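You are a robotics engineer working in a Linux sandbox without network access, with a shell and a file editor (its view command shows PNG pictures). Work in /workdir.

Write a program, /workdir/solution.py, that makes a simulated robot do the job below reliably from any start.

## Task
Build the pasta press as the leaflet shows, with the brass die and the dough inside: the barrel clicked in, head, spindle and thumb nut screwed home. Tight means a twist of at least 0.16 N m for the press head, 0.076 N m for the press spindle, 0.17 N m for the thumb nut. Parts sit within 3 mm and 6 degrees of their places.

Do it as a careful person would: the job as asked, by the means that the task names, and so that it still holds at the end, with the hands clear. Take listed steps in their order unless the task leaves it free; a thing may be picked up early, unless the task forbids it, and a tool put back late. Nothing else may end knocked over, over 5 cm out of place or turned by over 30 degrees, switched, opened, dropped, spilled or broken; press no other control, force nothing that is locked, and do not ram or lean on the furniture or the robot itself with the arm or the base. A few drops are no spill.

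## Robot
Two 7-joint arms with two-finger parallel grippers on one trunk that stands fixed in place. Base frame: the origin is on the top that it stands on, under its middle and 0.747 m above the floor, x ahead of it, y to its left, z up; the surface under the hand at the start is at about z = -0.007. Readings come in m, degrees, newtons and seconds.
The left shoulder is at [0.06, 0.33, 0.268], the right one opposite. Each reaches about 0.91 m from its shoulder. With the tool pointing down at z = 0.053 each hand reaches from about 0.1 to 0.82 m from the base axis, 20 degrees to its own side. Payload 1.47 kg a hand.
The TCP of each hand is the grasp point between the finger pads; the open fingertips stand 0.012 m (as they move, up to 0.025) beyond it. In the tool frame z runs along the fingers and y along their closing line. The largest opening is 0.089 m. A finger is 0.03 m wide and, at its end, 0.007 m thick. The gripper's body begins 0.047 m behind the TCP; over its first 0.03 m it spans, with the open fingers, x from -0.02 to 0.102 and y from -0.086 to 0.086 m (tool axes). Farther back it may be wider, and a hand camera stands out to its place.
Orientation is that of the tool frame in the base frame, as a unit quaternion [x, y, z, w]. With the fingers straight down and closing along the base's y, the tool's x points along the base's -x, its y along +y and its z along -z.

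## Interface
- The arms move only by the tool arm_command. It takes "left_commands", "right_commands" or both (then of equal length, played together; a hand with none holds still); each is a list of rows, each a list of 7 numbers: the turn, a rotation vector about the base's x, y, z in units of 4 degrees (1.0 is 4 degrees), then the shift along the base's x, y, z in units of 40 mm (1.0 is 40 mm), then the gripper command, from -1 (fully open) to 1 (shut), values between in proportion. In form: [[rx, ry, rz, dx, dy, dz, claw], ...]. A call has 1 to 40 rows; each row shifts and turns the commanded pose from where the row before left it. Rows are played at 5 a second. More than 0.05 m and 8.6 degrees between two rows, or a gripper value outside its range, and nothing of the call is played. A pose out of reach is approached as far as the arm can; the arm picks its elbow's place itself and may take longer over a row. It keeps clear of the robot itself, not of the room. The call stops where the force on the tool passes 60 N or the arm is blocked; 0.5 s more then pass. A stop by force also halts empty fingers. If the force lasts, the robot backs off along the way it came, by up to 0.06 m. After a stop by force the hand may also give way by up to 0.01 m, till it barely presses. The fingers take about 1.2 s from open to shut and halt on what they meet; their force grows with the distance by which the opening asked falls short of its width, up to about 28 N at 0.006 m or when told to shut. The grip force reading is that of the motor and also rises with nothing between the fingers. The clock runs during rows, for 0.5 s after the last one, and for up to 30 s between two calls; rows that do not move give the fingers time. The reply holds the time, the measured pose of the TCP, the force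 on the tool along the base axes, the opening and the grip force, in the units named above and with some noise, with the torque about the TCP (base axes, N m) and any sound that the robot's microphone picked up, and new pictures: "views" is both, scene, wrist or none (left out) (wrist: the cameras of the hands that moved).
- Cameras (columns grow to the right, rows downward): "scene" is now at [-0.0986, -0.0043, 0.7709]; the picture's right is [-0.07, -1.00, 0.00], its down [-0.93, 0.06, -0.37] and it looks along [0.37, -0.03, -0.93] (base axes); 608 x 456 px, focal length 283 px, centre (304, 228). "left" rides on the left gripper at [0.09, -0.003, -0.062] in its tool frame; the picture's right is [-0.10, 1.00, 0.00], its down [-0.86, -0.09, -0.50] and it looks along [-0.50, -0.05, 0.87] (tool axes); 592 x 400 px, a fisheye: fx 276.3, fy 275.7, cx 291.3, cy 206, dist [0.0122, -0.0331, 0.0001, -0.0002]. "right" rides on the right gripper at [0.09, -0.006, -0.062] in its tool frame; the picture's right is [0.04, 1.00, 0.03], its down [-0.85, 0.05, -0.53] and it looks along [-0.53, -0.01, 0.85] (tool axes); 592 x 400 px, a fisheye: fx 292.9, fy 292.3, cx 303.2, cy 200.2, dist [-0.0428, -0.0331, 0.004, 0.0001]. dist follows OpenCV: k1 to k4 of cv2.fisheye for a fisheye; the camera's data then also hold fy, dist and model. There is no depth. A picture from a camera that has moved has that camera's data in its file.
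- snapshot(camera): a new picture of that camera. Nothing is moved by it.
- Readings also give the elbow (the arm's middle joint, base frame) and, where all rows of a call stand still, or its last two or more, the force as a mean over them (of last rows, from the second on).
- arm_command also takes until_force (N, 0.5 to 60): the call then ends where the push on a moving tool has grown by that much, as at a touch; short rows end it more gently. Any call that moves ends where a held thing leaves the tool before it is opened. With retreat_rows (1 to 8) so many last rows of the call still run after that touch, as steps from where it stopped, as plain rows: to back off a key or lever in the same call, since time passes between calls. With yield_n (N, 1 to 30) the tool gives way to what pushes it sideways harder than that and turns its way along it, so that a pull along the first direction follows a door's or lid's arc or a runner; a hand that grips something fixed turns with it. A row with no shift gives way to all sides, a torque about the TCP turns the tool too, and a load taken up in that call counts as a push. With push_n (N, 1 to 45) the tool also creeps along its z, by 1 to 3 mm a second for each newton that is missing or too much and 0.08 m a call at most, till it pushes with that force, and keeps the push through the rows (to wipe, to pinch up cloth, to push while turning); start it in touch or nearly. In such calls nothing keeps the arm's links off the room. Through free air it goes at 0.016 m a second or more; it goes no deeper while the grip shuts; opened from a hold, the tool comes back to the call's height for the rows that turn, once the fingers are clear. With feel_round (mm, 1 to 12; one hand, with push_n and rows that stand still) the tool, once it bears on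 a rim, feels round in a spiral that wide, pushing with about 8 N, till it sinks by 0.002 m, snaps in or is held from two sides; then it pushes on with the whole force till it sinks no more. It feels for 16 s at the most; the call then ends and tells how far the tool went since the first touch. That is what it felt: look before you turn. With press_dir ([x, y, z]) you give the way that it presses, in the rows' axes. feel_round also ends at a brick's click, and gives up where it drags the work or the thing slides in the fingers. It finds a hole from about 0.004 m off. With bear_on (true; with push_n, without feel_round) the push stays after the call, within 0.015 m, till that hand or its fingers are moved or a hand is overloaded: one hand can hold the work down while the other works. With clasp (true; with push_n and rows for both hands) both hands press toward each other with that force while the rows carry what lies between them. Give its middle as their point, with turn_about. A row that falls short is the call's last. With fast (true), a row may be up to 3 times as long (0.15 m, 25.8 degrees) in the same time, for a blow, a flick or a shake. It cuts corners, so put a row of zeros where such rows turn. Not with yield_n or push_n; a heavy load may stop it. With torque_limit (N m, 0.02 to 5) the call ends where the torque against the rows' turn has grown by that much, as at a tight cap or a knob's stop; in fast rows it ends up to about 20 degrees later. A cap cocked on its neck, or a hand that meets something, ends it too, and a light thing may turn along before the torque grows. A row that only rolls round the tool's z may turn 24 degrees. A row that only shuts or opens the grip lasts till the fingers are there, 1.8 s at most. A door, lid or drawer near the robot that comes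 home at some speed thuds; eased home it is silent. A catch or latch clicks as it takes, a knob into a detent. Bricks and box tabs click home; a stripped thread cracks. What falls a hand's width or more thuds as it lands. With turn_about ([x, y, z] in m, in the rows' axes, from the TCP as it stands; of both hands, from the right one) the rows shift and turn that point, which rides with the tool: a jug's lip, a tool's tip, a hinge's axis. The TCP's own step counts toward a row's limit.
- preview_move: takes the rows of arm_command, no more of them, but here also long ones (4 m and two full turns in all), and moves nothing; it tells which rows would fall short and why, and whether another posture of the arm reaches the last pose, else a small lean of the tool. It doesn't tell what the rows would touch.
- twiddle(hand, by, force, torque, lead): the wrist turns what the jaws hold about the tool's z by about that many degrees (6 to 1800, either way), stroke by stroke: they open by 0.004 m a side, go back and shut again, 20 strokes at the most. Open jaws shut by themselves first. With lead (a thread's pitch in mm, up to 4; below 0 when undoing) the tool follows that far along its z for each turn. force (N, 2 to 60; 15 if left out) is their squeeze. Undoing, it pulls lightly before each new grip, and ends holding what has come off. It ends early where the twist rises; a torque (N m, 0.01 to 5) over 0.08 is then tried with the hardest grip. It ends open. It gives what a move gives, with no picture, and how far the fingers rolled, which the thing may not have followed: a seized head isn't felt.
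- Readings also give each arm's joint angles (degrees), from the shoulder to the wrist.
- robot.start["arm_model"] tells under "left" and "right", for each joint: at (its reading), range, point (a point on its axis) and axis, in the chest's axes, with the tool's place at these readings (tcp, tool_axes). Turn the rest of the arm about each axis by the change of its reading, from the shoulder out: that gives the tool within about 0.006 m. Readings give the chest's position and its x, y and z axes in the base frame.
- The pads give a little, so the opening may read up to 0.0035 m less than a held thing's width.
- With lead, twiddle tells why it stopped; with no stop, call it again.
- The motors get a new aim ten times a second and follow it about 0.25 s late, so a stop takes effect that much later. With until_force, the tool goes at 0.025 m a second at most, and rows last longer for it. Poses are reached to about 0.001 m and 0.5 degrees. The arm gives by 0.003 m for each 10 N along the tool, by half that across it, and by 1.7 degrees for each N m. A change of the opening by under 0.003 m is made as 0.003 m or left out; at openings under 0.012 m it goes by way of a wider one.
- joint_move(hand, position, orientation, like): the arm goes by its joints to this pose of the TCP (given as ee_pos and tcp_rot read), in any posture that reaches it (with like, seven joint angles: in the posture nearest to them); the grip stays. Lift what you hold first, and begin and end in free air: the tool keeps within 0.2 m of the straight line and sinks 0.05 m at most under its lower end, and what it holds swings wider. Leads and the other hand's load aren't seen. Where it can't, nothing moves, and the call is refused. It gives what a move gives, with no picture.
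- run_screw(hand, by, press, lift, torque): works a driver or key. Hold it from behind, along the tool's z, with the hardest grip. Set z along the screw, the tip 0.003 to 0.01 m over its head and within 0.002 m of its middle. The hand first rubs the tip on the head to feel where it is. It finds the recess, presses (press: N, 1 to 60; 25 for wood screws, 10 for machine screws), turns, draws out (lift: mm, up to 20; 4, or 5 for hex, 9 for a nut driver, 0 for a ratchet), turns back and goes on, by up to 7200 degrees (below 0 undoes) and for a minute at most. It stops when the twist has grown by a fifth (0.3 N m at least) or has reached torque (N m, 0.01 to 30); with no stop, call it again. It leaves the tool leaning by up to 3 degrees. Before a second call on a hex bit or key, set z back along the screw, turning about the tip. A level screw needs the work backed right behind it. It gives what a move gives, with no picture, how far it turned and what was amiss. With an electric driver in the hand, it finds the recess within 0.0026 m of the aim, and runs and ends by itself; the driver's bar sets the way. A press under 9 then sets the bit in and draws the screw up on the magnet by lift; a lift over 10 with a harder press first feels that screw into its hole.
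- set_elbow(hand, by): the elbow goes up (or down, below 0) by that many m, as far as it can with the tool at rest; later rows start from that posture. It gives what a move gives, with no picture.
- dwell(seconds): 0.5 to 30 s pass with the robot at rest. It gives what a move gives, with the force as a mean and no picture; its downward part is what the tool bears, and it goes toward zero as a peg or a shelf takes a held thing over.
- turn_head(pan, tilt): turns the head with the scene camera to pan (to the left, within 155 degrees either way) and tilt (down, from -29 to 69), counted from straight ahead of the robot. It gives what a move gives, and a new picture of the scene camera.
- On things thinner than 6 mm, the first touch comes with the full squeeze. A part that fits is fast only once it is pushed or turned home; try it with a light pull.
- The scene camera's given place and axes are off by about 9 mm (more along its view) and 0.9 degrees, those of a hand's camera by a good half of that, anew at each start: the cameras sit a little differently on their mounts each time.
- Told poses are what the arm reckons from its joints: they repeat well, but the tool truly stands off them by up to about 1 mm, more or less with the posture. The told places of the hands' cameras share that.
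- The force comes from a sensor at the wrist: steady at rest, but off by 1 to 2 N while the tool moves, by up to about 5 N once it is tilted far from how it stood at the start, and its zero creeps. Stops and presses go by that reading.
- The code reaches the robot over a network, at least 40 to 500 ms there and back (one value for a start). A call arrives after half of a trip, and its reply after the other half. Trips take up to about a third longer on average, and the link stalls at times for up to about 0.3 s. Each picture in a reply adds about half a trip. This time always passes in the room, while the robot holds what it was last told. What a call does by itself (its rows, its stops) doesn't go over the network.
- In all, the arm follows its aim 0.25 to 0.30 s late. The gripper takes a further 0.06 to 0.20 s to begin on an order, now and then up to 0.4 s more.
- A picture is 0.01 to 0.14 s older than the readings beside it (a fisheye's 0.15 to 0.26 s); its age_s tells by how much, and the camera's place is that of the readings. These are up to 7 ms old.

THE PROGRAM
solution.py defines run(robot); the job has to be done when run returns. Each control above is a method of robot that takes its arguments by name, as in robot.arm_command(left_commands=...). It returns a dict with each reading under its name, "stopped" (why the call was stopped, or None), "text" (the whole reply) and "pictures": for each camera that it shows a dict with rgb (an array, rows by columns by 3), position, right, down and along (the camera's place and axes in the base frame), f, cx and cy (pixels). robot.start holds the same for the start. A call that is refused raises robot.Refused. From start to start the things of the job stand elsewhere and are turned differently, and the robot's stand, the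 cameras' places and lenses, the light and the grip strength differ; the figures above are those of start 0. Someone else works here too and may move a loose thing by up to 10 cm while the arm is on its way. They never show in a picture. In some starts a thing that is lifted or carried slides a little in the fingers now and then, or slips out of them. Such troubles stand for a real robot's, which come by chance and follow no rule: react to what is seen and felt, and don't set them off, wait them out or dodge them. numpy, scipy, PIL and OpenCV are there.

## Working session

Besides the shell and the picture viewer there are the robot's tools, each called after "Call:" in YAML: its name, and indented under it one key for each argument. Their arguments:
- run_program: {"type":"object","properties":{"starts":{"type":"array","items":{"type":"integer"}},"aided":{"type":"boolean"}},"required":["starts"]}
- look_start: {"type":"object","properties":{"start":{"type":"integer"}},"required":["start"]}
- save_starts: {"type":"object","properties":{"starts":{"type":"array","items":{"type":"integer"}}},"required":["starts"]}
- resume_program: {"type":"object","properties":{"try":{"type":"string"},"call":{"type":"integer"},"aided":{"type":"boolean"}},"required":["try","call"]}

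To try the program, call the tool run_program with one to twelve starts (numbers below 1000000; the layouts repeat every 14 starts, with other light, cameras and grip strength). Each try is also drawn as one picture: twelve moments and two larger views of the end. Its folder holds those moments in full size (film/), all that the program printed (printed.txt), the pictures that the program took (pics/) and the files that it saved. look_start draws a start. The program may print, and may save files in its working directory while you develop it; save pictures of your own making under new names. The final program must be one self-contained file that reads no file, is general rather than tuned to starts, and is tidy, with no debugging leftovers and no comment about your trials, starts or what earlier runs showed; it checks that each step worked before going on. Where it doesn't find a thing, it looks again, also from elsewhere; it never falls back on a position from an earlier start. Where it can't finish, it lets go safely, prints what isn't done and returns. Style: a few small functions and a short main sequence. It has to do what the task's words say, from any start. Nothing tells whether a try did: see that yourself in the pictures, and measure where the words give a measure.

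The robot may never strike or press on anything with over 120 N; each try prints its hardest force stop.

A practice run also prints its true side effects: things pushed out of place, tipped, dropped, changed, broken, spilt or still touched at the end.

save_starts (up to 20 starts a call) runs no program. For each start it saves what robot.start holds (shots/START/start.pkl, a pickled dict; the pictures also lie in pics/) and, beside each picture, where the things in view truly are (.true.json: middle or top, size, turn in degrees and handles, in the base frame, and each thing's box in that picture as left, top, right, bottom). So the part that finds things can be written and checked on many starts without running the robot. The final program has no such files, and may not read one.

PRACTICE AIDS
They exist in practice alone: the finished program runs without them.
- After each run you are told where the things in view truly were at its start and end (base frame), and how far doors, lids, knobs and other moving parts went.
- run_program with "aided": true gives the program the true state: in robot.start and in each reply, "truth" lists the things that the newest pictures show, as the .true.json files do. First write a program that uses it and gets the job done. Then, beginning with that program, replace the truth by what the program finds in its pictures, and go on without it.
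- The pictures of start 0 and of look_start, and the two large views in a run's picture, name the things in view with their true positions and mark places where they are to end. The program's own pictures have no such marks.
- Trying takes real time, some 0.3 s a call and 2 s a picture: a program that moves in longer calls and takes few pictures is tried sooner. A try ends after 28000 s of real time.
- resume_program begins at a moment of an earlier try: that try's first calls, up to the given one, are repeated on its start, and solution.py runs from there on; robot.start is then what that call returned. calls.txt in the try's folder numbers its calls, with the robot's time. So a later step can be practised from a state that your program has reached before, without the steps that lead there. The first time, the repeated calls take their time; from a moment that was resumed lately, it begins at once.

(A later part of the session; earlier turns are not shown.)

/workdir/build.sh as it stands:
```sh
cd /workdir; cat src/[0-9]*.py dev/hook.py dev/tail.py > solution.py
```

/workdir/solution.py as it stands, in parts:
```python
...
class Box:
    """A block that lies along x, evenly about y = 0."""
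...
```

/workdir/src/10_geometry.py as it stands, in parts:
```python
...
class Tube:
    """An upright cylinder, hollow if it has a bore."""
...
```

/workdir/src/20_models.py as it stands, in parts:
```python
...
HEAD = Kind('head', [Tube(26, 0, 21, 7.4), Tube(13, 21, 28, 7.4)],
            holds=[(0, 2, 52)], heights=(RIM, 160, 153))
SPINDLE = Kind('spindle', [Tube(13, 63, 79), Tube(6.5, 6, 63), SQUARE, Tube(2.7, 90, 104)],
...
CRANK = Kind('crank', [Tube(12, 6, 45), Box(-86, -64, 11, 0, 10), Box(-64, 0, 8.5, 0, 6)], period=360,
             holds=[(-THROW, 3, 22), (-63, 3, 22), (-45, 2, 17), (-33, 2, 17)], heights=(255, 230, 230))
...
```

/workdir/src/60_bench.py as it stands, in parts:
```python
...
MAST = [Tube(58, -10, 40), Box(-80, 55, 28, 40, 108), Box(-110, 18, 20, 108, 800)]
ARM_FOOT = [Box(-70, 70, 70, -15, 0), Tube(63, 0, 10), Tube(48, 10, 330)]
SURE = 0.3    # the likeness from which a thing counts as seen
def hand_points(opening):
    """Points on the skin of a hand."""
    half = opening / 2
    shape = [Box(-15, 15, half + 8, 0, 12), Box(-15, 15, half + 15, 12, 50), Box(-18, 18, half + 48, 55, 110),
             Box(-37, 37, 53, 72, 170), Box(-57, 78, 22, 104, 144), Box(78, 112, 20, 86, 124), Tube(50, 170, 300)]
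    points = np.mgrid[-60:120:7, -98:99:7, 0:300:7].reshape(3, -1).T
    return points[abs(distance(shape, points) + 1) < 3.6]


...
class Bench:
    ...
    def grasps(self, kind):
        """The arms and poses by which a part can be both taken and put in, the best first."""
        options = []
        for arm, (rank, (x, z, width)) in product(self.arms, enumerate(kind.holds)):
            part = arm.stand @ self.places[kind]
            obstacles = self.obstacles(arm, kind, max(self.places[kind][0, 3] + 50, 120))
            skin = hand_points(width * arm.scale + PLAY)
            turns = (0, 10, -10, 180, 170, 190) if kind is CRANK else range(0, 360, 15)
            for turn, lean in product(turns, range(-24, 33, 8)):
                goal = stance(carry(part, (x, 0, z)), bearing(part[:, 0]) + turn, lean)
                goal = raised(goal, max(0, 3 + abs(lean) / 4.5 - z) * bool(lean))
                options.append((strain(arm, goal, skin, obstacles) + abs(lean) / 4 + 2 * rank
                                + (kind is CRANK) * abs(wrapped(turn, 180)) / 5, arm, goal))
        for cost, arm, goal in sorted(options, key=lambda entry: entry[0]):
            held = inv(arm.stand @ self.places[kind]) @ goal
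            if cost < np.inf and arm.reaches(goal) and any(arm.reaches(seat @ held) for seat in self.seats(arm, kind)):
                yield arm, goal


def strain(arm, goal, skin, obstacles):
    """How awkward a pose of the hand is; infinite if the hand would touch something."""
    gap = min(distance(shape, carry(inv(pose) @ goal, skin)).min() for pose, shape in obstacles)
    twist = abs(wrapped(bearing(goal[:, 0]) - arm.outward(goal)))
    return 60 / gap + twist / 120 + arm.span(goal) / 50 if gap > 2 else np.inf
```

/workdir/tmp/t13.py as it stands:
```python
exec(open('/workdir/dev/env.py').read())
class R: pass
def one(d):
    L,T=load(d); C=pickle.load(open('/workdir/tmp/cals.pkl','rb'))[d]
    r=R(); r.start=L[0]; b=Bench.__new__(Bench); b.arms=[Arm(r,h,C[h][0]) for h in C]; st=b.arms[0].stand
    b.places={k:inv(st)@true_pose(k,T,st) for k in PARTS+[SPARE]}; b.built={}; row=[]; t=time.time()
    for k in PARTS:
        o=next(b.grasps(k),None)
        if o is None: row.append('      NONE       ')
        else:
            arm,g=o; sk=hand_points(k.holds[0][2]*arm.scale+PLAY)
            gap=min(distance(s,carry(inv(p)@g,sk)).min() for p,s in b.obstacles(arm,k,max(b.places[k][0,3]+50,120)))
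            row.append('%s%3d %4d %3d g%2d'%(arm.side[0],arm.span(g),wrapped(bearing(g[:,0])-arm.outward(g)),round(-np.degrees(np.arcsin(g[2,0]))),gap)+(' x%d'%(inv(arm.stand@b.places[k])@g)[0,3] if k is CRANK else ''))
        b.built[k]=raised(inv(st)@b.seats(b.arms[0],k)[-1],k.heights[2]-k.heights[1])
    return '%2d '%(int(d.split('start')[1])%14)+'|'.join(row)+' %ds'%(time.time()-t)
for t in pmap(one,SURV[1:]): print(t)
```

View /workdir/tmp/a.png

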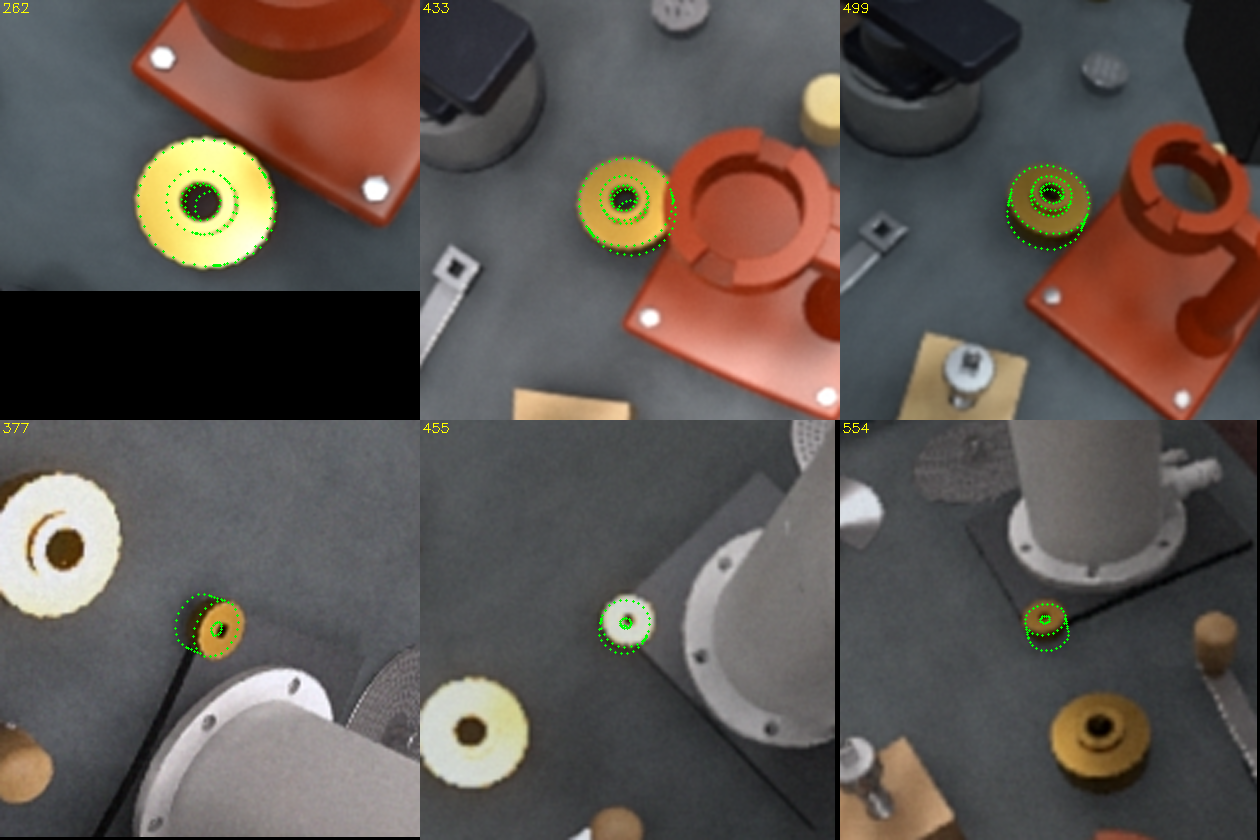

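```bash
cd /workdir && python3 - <<'EOF'
p='/workdir/src/60_bench.py'; s=open(p).read()
s=s.replace("[Box(-70, 70, 70, -15, 0), Tube(63, 0, 10)","[Tube(63, -10, 10)")
s=s.replace("Box(-37, 37, 53, 72, 170), Box(-57, 78, 22, 104, 144), Box(78, 112, 20, 86, 124), Tube(50, 170, 300)]","Box(-22, 22, 53, 72, 140), Tube(38, 102, 170), Tube(46, 170, 300),\n             Box(-57, 78, 22, 104, 144), Box(78, 112, 20, 86, 124)]")
s=s.replace("""            turns = (0, 10, -10, 180, 170, 190) if kind is CRANK else range(0, 360, 15)
""","""            turns = (0, 10, -10, 180, 170, 190) if kind is CRANK else range(0, 360, 10)
""")
s=s.replace("return 60 / gap + twist / 120 +","return 60 / gap + (twist / 110) ** 2 +")
open(p,'w').write(s)
p='/workdir/src/20_models.py'; s=open(p).read()
s=s.replace("holds=[(0, 2, 52)]","holds=[(0, 3, 52), (0, 13, 52)]")
open(p,'w').write(s)
EOF
export OMP_NUM_THREADS=1; time python3 tmp/t13.py; sh build.sh; python3 -c "import solution"
```

```text
 6 r148   20  16 g62|r206   39   8 g14|r249    9   0 g35|r232   11   0 g41|r163  -76  32 g10|r236    0   0 g24|r206   18   8 g80 x-75|r319   -3   0 g21 8s
 9 l304  104   0 g24|l137   23  24 g34|l277    9   0 g20|l226   64   8 g34|r259  -90   0 g14|r257   -4   0 g24|r191   15  16 g26 x-75|r123  -18  24 g40 17s
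 2 l314  110   0 g36|l131   23  24 g34|l278  -20   0 g33|l190  -13  16 g60|r183  -30  16 g26|r260    1   0 g24|l435   -7   0 g23 x-74|r 94  -38  32 g 8 20s
 3 l285  109   0 g39|l120   28  24 g20|l325  -26   0 g20|l170  -23  16 g66|r181   56  16 g25|r270    0   0 g24|r165 -160 -16 g26 x-75|r176   54  16 g21 23s
 4 l321   58   0 g24|l313  131   0 g17|l342 -118   0 g31|l161  -20  16 g77|r190   65  16 g34|r239    9   0 g24|r135 -150 -24 g21 x-62|r196  -11   8 g18 19s
 7 l309  128   0 g34|l139   41  24 g34|l284  -23   0 g22|l176    2  16 g61|r186   44  16 g28|r267    5   0 g23|l440   20   0 g22 x-45|r180  -16  16 g22 22s
11 l395   94   0 g33|l126  -24  24 g43|l272  113   0 g15|l216  -65   8 g25|r330  138  16 g 5|r222   -7   0 g23|l427    0   0 g27 x-75|r305  139   0 g32 15s
12 l453  -25   0 g47|l397  -54   0 g62|l261 -136   0 g16|l289 -108   0 g34|l518  -47   0 g24|l510    1   0 g23|l548   12   0 g62 x-75|l449   18   0 g12 6s
13 r188   37   8 g53|r282   27   0 g55|r266   17   0 g22|r173   -5  16 g42|r217  -67   8 g46|r257    2   0 g24|r115    4  24 g42 x-75|r293  -24   0 g120 9s
 0 r426  -11   0 g33|l146    1  24 g34|l297  -30   0 g23|l301   -6   0 g29|r205 -138  -8 g23|r272    3   0 g24|l489    0   0 g14 x-74|r131  -36  24 g25 20s
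 8 l286   15   0 g27|l146  -50  24 g39|l393  -22   0 g22|l128   13  24 g42|r172  -29  16 g23|r307   -1   0 g24|r238 -161   0 g17 x-63|r181  130 -16 g27 22s
 1 l344    0   0 g22|l419   57   0 g40|l236  -47   0 g40|l380   22   0 g29|l582   14   0 g66|l555    3   0 g24|l619   20   0 g30 x-75|l480  -12   0 g18 6s
 5 l324   26   0 g21|l454  -57   0 g63|l170  -40  16 g40|l282  -23   0 g78|l552   61   0 g17|l548    4   0 g24|l561   87   0 g69 x-75|l635    7   0 g36 8s
10 l365 -121   0 g36|l497  -40   0 g50|l295  -35   0 g55|l407   40   0 g46|l567  -29   0 g27|l579    2   0 g24|l667   42  -8 g34 x-75|l634   56   0 g40 7s
real	1m45.578s
user	3m28.564s
sys	0m0.395s
```

```bash
cd /workdir && ls && wc -l src/*.py dev/*.py
```

```text
build.sh
dev
pics
runs
shots
solution.py
src
start0
tmp
  139 src/10_geometry.py
   43 src/20_models.py
  110 src/30_vision.py
   43 src/40_search.py
  141 src/50_arm.py
  159 src/60_bench.py
  164 src/70_steps.py
   32 dev/ba.py
   32 dev/e1.py
   20 dev/e10.py
   52 dev/e11.py
   29 dev/e12.py
   26 dev/e13.py
   28 dev/e2.py
   25 dev/e3.py
   31 dev/e4.py
   37 dev/e5.py
   32 dev/e6.py
   29 dev/e7.py
   24 dev/e8.py
   27 dev/e9.py
   65 dev/env.py
   39 dev/geo.py
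   44 dev/hook.py
  129 dev/lib0.py
   20 dev/lib1.py
   36 dev/m1.py
    9 dev/m2.py
   26 dev/s1.py
   26 dev/tail.py
 1617 total
```

```bash
cd /workdir && cat src/10_geometry.py src/20_models.py src/30_vision.py
```

```text
"""Builds the pasta press: barrel, brass die, dough, piston, head, spindle, crank, thumb nut.

Lengths are in millimetres and angles in degrees; a pose is a 4 x 4 matrix in the base frame.
"""
from contextlib import suppress
from dataclasses import dataclass
from functools import partial
from itertools import islice, product

import cv2
import numpy as np
from numpy.linalg import inv, norm
from scipy.spatial.transform import Rotation


class Trouble(Exception):
    """A step did not go as intended."""


# ---------------------------------------------------------------- geometry

def frame(shift=(0, 0, 0), turn=(0, 0, 0)):
    """The pose with this origin and this rotation vector."""
    pose = np.eye(4)
    pose[:3, :3] = cv2.Rodrigues(np.radians(np.array(turn, float)))[0]
    pose[:3, 3] = shift
    return pose


def stance(place=(0, 0, 0), heading=0, lean=0):
    """The pose whose x points to a heading and whose z leans that way."""
    return frame(place, (0, 0, heading)) @ frame(turn=(0, lean, 0))


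def raised(pose, by):
    return frame((0, 0, by)) @ pose


def carry(pose, points):
    return np.asarray(points) @ pose[:3, :3].T + pose[:3, 3]


def turn_of(pose):
    return np.degrees(cv2.Rodrigues(pose[:3, :3])[0].ravel())


def bearing(vector):
    return np.degrees(np.arctan2(vector[1], vector[0]))


def wrapped(angle, period=360):
    return (angle + period / 2) % period - period / 2


def lattice(reach, step):
    marks = np.arange(step / 2 - reach, reach, step)
    return np.array(list(product(marks, marks, [0])))


def slopes_of(function, numbers):
    here = function(numbers)
    return 1000 * np.transpose([function(numbers + nudge) - here for nudge in np.eye(len(numbers)) / 1000])


def line(start, end):
    """Points along an edge, and the edge's direction at each."""
    along = np.subtract(end, start, dtype=float)
    count = int(np.clip(norm(along) / 3, 3, 12))
    points = start + np.outer((np.arange(count) + 1) / (count + 1), along)
    return np.c_[points, np.tile(along / norm(along), (count, 1))]


@dataclass
class Tube:
    """An upright cylinder, hollow if it has a bore."""
    radius: float
    foot: float
    top: float
    bore: float = 0
    x: float = 0
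    y: float = 0

    def distance(self, p):
        r = np.hypot(p[..., 0] - self.x, p[..., 1] - self.y)
        side = np.maximum(r - self.radius, self.bore - r) if self.bore else r - self.radius
        return corner(side, np.maximum(p[..., 2] - self.top, self.foot - p[..., 2]))

    def edges(self, eye):
        for r, z in product(filter(None, (self.radius, self.bore)), (self.foot, self.top)):
            a = np.linspace(0, 2 * np.pi, 12 + int(r), endpoint=False)
            c, s = np.cos(a), np.sin(a)
            yield np.stack([self.x + r * c, self.y + r * s, z + 0 * a, -s, c, 0 * a], 1)
        toward = complex(eye[0] - self.x, eye[1] - self.y)
        for side in (-1, 1) * bool(abs(toward) > self.radius):
            a = np.angle(toward) + side * np.arccos(self.radius / abs(toward))
            x, y = self.x + self.radius * np.cos(a), self.y + self.radius * np.sin(a)
            yield line((x, y, self.foot), (x, y, self.top))


@dataclass
class Box:
    """A block that lies along x, evenly about y = 0."""
    back: float
    front: float
    half: float
    foot: float
    top: float

    def distance(self, p):
        side = corner(np.maximum(p[..., 0] - self.front, self.back - p[..., 0]),
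                      abs(p[..., 1]) - self.half)
        return corner(side, np.maximum(p[..., 2] - self.top, self.foot - p[..., 2]))

    def edges(self, eye):
        ends = list(product((self.back, self.front), (-self.half, self.half), (self.foot, self.top)))
        for i, bit in product(range(8), (1, 2, 4)):
            if not i & bit:
                yield line(ends[i], ends[i | bit])


def corner(a, b):
    """Joins the signed distances to two faces that meet at a right angle."""
    return np.hypot(np.maximum(a, 0), np.maximum(b, 0)) + np.minimum(np.maximum(a, b), 0)


def distance(shape, points):
    return np.min([solid.distance(points) for solid in shape], axis=0)


def outline(shape, eye, cover=()):
    """The edge points of a shape that can be seen from the eye, with their directions."""
    edges = np.vstack([edge for solid in shape for edge in solid.edges(eye)])
    rays = eye - edges[:, :3]
    rays /= norm(rays, axis=1, keepdims=True)
    steps = edges[:, None, :3] + rays[:, None] * np.geomspace(1, 130, 36)[:, None]
    seen = edges[distance([*shape, *cover], steps).min(1) > -0.05]
    return seen[:, :3], seen[:, 3:]


# ---------------------------------------------------------------- the press

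@dataclass(eq=False)
class Kind:
    """A thing at its nominal size, as it stands upright on the bench."""
    name: str
    shape: list
    base: tuple = ()          # what it stands in
    red: tuple = (-1, 1)      # the range of red against green on its top
    yellow: tuple = (-1, 1)   # the range of green against blue there
    mottle: tuple = (0, 9)    # the range of the unevenness of the brightness there
    period: int = 0           # the turn after which it looks the same; 0 if it is round
    holds: tuple = ()         # for each place to take it: x, the fingertips' height, its width
    heights: tuple = ()       # its height in the press at first touch, when entered, and at home


RING = Tube(33.7, 100.1, 124.8, 22.85)
BOLTS = [Tube(4.9, 14.9, 15.1, 0, 20 + x, y) for x, y in product((-51.85, 51.85), repeat=2)]
CASTING = [Box(-44, 84, 64, 0, 10), Tube(13, 10, 120, 0, 58), Box(30, 50, 9, 102, 120)]
SQUARE = Box(-4.5, 4.5, 4.5, 79, 90)
RIM = 167     # the height of the barrel's mouth
THROW = 75    # from the crank's hub to its knob

STAND = Kind('stand', [RING, *BOLTS, *CASTING], red=(0.3, 1), period=360)
BARREL = Kind('barrel', [Tube(21.5, 0, 85, 18.5), Box(21, 31, 4.5, 34, 46), Box(-31, -21, 4.5, 34, 46)],
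              period=180, holds=[(0, 59, 43)], heights=(125, 83, 82))
DIE = Kind('brass die', [Tube(18, 0, 16)], yellow=(0.22, 1),
           holds=[(0, 8.5, 36)], heights=(RIM, 162, 86))
SPARE = Kind('steel die', DIE.shape, yellow=(-1, 0.06), mottle=(0.05, 9))
DOUGH = Kind('dough', [Tube(17, 0, 34)], yellow=(0.13, 0.35), mottle=(0, 0.04),
             holds=[(0, 16, 34)], heights=(RIM, 157, 102))
PISTON = Kind('piston', [Tube(18, 0, 20)], yellow=(-1, 0.06), mottle=(0, 0.02),
              holds=[(0, 11, 36)], heights=(RIM, 161, 136.5))
HEAD = Kind('head', [Tube(26, 0, 21, 7.4), Tube(13, 21, 28, 7.4)],
            holds=[(0, 3, 52), (0, 13, 52)], heights=(RIM, 160, 153))
SPINDLE = Kind('spindle', [Tube(13, 63, 79), Tube(6.5, 6, 63), SQUARE, Tube(2.7, 90, 104)],
               base=[Box(-30, 30, 30, 0, 32)], period=90, holds=[(0, 56, 26)], heights=(177, 176, 151))
CRANK = Kind('crank', [Tube(12, 6, 45), Box(-86, -64, 11, 0, 10), Box(-64, 0, 8.5, 0, 6)], period=360,
             holds=[(-THROW, 3, 22), (-63, 3, 22), (-45, 2, 17), (-33, 2, 17)], heights=(255, 230, 230))
NUT = Kind('thumb nut', [Tube(12.5, 0, 15, 2.9)], holds=[(0, 4, 25)], heights=(255, 249, 240))
PARTS = [BARREL, DIE, DOUGH, PISTON, HEAD, SPINDLE, CRANK, NUT]


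# ---------------------------------------------------------------- seeing

class View:
    """A picture, its lens, and the edges in it."""

    def __init__(self, picture, mount=np.eye(4)):
        self.lens = picture
        told = np.eye(4)
        told[:3, :3] = np.transpose([picture[axis] for axis in ('right', 'down', 'along')])
        self.pose = frame(1000 * np.array(picture['position']), turn_of(told)) @ mount
        self.rgb = cv2.GaussianBlur(np.float32(picture['rgb']), None, 0.9)
        dy, dx = np.gradient(self.rgb, axis=(0, 1))
        energy = (dx * dx + dy * dy).sum(2)
        self.grain = np.sqrt(np.percentile(energy[self.rgb.max(2) > 25], 40)) + 0.3
        doubled = np.dstack([(dx * dx - dy * dy).sum(2), 2 * (dx * dy).sum(2)])
        self.grains = doubled / np.float32(energy + (2.5 * self.grain) ** 2)[..., None]

    def project(self, points):
        """Pixels (column + row * 1j) of points in the camera's own frame."""
        lens, side = self.lens, points[..., 0] + 1j * points[..., 1]
        angle = np.arctan2(abs(side), points[..., 2]).clip(0, 1.4)
        if 'dist' in lens:
            radius = angle * np.polyval([*lens['dist'][::-1], 1], angle ** 2)
        else:
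            radius = np.tan(angle)
        side = side * radius / (abs(side) + 1e-9)
        return (lens['f'] * side.real + lens['cx'] - 0.5
                + 1j * (lens.get('fy', lens['f']) * side.imag + lens['cy'] - 0.5))

    def trace(self, local, shape, cover=()):
        """Visible edge points of a shape at a pose in the camera's frame, their pixels and normals."""
        points, along = outline(shape, inv(local)[:3, 3], cover)
        pixels = self.project(carry(local, points))
        normals = 1j * (self.project(carry(local, points + along)) - pixels)
        return points, pixels, normals / (abs(normals) + 1e-9)


def sample(image, pixels):
    pixels = np.atleast_2d(pixels)
    return cv2.remap(image, np.float32(pixels.real), np.float32(pixels.imag), cv2.INTER_LINEAR)


def sized(scale):
    return np.diag([scale, scale, scale, 1])


def agreement(view, pixels, normals):
    """For each row of pixels: how well the picture's edges there lie across the normals."""
    grains = sample(view.grains, pixels).view(np.complex64)[..., 0]
    return (grains @ normals ** -2).real / len(normals)


def nearest_edges(view, pixels, normals, reach):
    """Where the picture has an edge near each pixel of an outline, and how far to trust it."""
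    if reach > 4:
        shifts = lattice(reach, 1.5) @ (1, 1j, 0)
        pixels = pixels + shifts[agreement(view, pixels + shifts[:, None], normals).argmax()]
        reach = 3 + reach // 5
    steps = np.arange(-reach - 1, reach + 1.1, 0.5)
    colours = sample(view.rgb, pixels[:, None] + normals[:, None] * steps)
    slope = norm(colours[:, 2:] - colours[:, :-2], axis=2)
    before, here, after, steps = slope[:, :-2], slope[:, 1:-1], slope[:, 2:], steps[2:-2]
    merit = ((here >= before) & (here > after)) * here ** 2 / (here ** 2 + (5 * view.grain) ** 2)
    best = np.arange(len(pixels)), (merit * np.exp(-(steps / reach) ** 2)).argmax(1)
    bend = np.minimum(before[best] - 2 * here[best] + after[best], -1e-6)
    offset = steps[best[1]] + (0.25 * (before[best] - after[best]) / bend).clip(-0.5, 0.5)
    return pixels + normals * offset, merit[best]


def fit(shape, pose, views, slack, reach=4, cover=()):
    """Draws a shape's outline onto the edges in the views.

    slack tells how far each number may change: the shift and the turn in the shape's own axes,
    then perhaps its size and the shift and the turn of the camera on its mount.
    Gives the pose, the camera's correction and the share of the outline that lies on edges.
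    """
    slack = np.r_[slack, np.zeros(13 - len(slack))]
    free = np.flatnonzero(slack)

    def unpack(numbers):
        x = np.zeros(13)
        x[free] = numbers * slack[free]
        return pose @ frame(x[:3], x[3:6]) @ sized(1 + x[6]), frame(x[7:10], x[10:])

    def misses(numbers):
        placed, mount = unpack(numbers)
        return np.concatenate([
            ((view.project(carry(inv(view.pose @ mount) @ placed, points)) - found) / normals).real
            for view, points, normals, found, _ in matches])

    numbers = np.zeros(len(free))
    for span in np.geomspace(reach, 1, 8):
        placed, mount = unpack(numbers)
        matches = []
        for view in views:
            local = inv(view.pose @ mount) @ placed
            points, pixels, normals = view.trace(local, shape, cover)
            width = max(2, round(span * view.lens['f'] / norm(local[:3, 3])))
            matches.append((view, points, normals, *nearest_edges(view, pixels, normals, width)))
        trust = np.concatenate([match[-1] for match in matches])
        miss, slopes = misses(numbers), slopes_of(misses, numbers)
        step = 0 * numbers
        for _ in range(5):
            weights = trust / (1 + (4 * (miss + slopes @ step) / width) ** 2)
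            step = -np.linalg.solve(slopes.T * weights @ slopes + np.eye(len(free)),
                                    slopes.T @ (weights * miss) + numbers)
        numbers = numbers + step
    return *unpack(numbers), np.mean(np.sqrt(trust) / (1 + (2 * misses(numbers) / width) ** 4))
```

```bash
cd /workdir && cat src/40_search.py src/50_arm.py
```

```text
def outside(value, limits):
    return abs(value - value.clip(*limits))


def likeness(kind, shape, pose, shifts, views):
    """How well the views show this shape, in the kind's colour, at each shift from the pose."""
    face = shape[0]
    spiral = np.exp(2.4j * np.arange(24)) * np.linspace(face.bore, face.radius, 40)[8:32]
    spots = np.c_[spiral.real, spiral.imag, np.full(24, face.top)]
    total, weight = np.zeros(len(shifts)), 1000 ** -2
    for view in views:
        local = inv(view.pose) @ pose
        moves = (shifts @ view.pose[:3, :3])[:, None]
        r, g, b = sample(view.rgb, view.project(carry(local, spots) + moves)).T + 10
        near = (r + g + b > 70).mean(0) / norm(local[:3, 3]) ** 2
        if near.any():
            points, _, normals = view.trace(local, shape)
            edges = agreement(view, view.project(np.float32(carry(local, points) + moves)), normals)
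            off = (outside((r - g) / (r + g), kind.red) + outside((g - b) / (g + b), kind.yellow)
                   + 3 * outside(g.std(0) / g.mean(0), kind.mottle))
            total += near * edges * np.exp(-(off / 0.1) ** 2).mean(0)
            weight += near
    return total / weight


def ranked(kind, shape, poses, shifts, views):
    """Each pose at its best shift, with its score; the best come first."""
    scores = [likeness(kind, shape, pose, shifts, views) for pose in poses]
    found = [(score.max(), frame(shifts[score.argmax()]) @ pose) for score, pose in zip(scores, poses)]
    return sorted(found, key=lambda entry: -entry[0])


def search(kind, views, centre, reach):
    """The likeliest poses of a thing round a centre: first by its round core, then by all of it."""
    core = [solid for solid in kind.shape if isinstance(solid, Tube) and not solid.x]
    tiles = [frame(shift) @ centre for shift in lattice(reach, 60)]
    found = []
    for _, pose in ranked(kind, core, tiles, lattice(30, 3), views)[:4]:
        turns = [pose @ stance(heading=turn) for turn in range(0, kind.period or 1, 6)]
        found += ranked(kind, [*kind.shape, *kind.base], turns, lattice(7, 2), views)[:1]
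    return sorted(found, key=lambda entry: -entry[0])


# ---------------------------------------------------------------- the arms

TIPS = frame((0, 0, 24.5), (180, 0, 0))   # the hand's frame: at the fingertips, z up, x to the camera
CRUISE = 320                              # the height at which the fingertips clear everything
WIDEST = 88.9
BACKDROP = 355                            # how far behind the ring an elbow is still off the wall


class Arm:
    """One arm with its gripper and its camera."""

    def __init__(self, robot, side, stand):
        self.robot, self.side, self.reply = robot, side, robot.start
        self.model = robot.start['arm_model'][side]
        self.chest = 1000 * np.array(robot.start['chest position'])
        self.pivots = self.chest + 1000 * np.array(self.model['point'])
        self.stand = stand
        self.mount = np.eye(4)
        self.opening = WIDEST

    def reading(self, name):
        return np.array(self.reply[f'{self.side}_{name}'])

    @property
    def pose(self):
        turn = Rotation.from_quat(self.reading('tcp_rot')).as_rotvec(degrees=True)
        return frame(1000 * self.reading('ee_pos'), turn) @ TIPS

    @property
    def width(self):
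        return 1000 * self.reading('gripper_width')

    @property
    def scale(self):
        return norm(self.stand[:, 0])

    def above(self, pose):
        return self.pose[2, 3] - pose[2, 3]

    def span(self, pose):
        return norm(pose[:2, 3] - self.pivots[0][:2])

    def outward(self, pose):
        return bearing(pose[:3, 3] - self.pivots[0])

    def forward(self, joints):
        """The hand's pose and the two ends of the elbow at these joint angles."""
        hand = np.eye(4)
        hand[:3] = np.c_[np.transpose(self.model['tool_axes']), self.chest + 1000 * np.array(self.model['tcp'])]
        axes = np.array(self.model['axis'])
        elbow = self.pivots[3] + np.outer((-15, 85) if self.side == 'left' else (15, -85), axes[3])
        for i in reversed(range(7)):
            swing = frame(turn=axes[i] * (joints[i] - self.model['at'][i]))
            swing[:3, 3] = self.pivots[i] - carry(swing, self.pivots[i])
            hand, elbow = swing @ hand, carry(swing, elbow) if i < 3 else elbow
        return hand @ TIPS, elbow

    def solve(self, goal):
        """Joint angles that give a pose with the elbow up and off the wall, or None."""
        def misses(joints):
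            hand, elbow = self.forward(joints)
            behind = (elbow - self.stand[:3, 3]) @ self.stand[:3, 0] / self.scale
            return np.r_[hand[:3, 3] - goal[:3, 3], 3 * turn_of(inv(goal) @ hand),
                         0.1 * np.maximum(behind - BACKDROP, 0), 0.02 * joints[2]]

        sign, out = (-1 if self.side == 'left' else 1), self.outward(goal)
        joints = np.array([sign * out, -10, 0, 120, 0, 70, sign * wrapped(out - bearing(goal[:, 0]))])
        for damping in np.geomspace(0.001, 0.5, 18):
            slopes = slopes_of(misses, joints)
            step = -np.linalg.solve(slopes.T @ slopes + damping * np.eye(7), slopes.T @ misses(joints))
            joints += step * 20 / max(20, abs(step).max())
        low, high = (np.array(self.model['range']) + (4, -4)).T
        if norm(misses(joints)[:-1]) < 1 and all(low < joints) and all(joints < high):
            return joints

    def reaches(self, goal):
        return self.solve(goal) is not None and self.solve(cruising(goal)) is not None

    def call(self, control, **how):
        self.reply = getattr(self.robot, control)(**how)
        if 'left the tool' in self.reply['text']:
            raise Trouble('it slipped out of the fingers')

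    def rows(self, goal, pace):
        start, end = self.pose @ inv(TIPS), goal @ inv(TIPS)
        turn, shift = turn_of(end @ inv(start)), end[:3, 3] - start[:3, 3]
        count = min(int(max(norm(shift) / pace, norm(turn) / 8)) + 1, 38)
        return [np.r_[turn / 4, shift / 40] / count] * count + [np.zeros(6)] * 2

    def commands(self, rows):
        claw = np.clip(1 - 2 * self.opening / WIDEST, -1, 1)
        return {f'{self.side}_commands': [np.r_[row, claw].tolist() for row in rows]}

    def move(self, goal, pace=30, **how):
        """Goes straight to a pose, by so many millimetres a row."""
        self.call('arm_command', **self.commands(self.rows(goal, pace)), **how)
        if not how and norm(self.pose[:3, 3] - goal[:3, 3]) > 8:
            raise Trouble(f'the {self.side} arm fell short')

    def can_move(self, goal):
        return self.robot.preview_move(**self.commands(self.rows(goal, 60)))['text'].startswith('every row')

    def rest(self, **how):
        self.call('arm_command', **self.commands([np.zeros(6)] * 3), **how)

    def grip(self, opening):
        self.opening = opening
        self.rest()

    def look(self):
        self.rest(views='wrist')
        return View(self.reply['pictures'][self.side], self.mount)

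    def rise(self):
        if self.pose[2, 3] < CRUISE - 10:
            self.move(cruising(self.pose))

    def swing(self, goal, joints):
        tool = goal @ inv(TIPS)
        self.call('joint_move', hand=self.side, position=(tool[:3, 3] / 1000).tolist(), like=joints.tolist(),
                  orientation=Rotation.from_matrix(tool[:3, :3]).as_quat().tolist())

    def travel(self, goal):
        """Rises and swings to above a pose, not rolling the wrist beside the mast. Tells if it got there."""
        self.rise()
        goal = cruising(goal)
        start, end = self.reading('joint angles'), self.solve(goal)
        here, there = norm(self.pose[:2, 3]), norm(goal[:2, 3])
        if end is not None:
            via = np.r_[start[:6], end[6]] if here > there else np.r_[end[:6], start[6]]
            with suppress(self.robot.Refused):
                if min(here, there) < 175:
                    self.swing(self.forward(via)[0], via)
                self.swing(goal, end)
        return np.allclose(self.pose[:3, 3], goal[:3, 3], atol=8) and norm(turn_of(inv(goal) @ self.pose)) < 4


def cruising(pose):
    return raised(pose, CRUISE - pose[2, 3])
```

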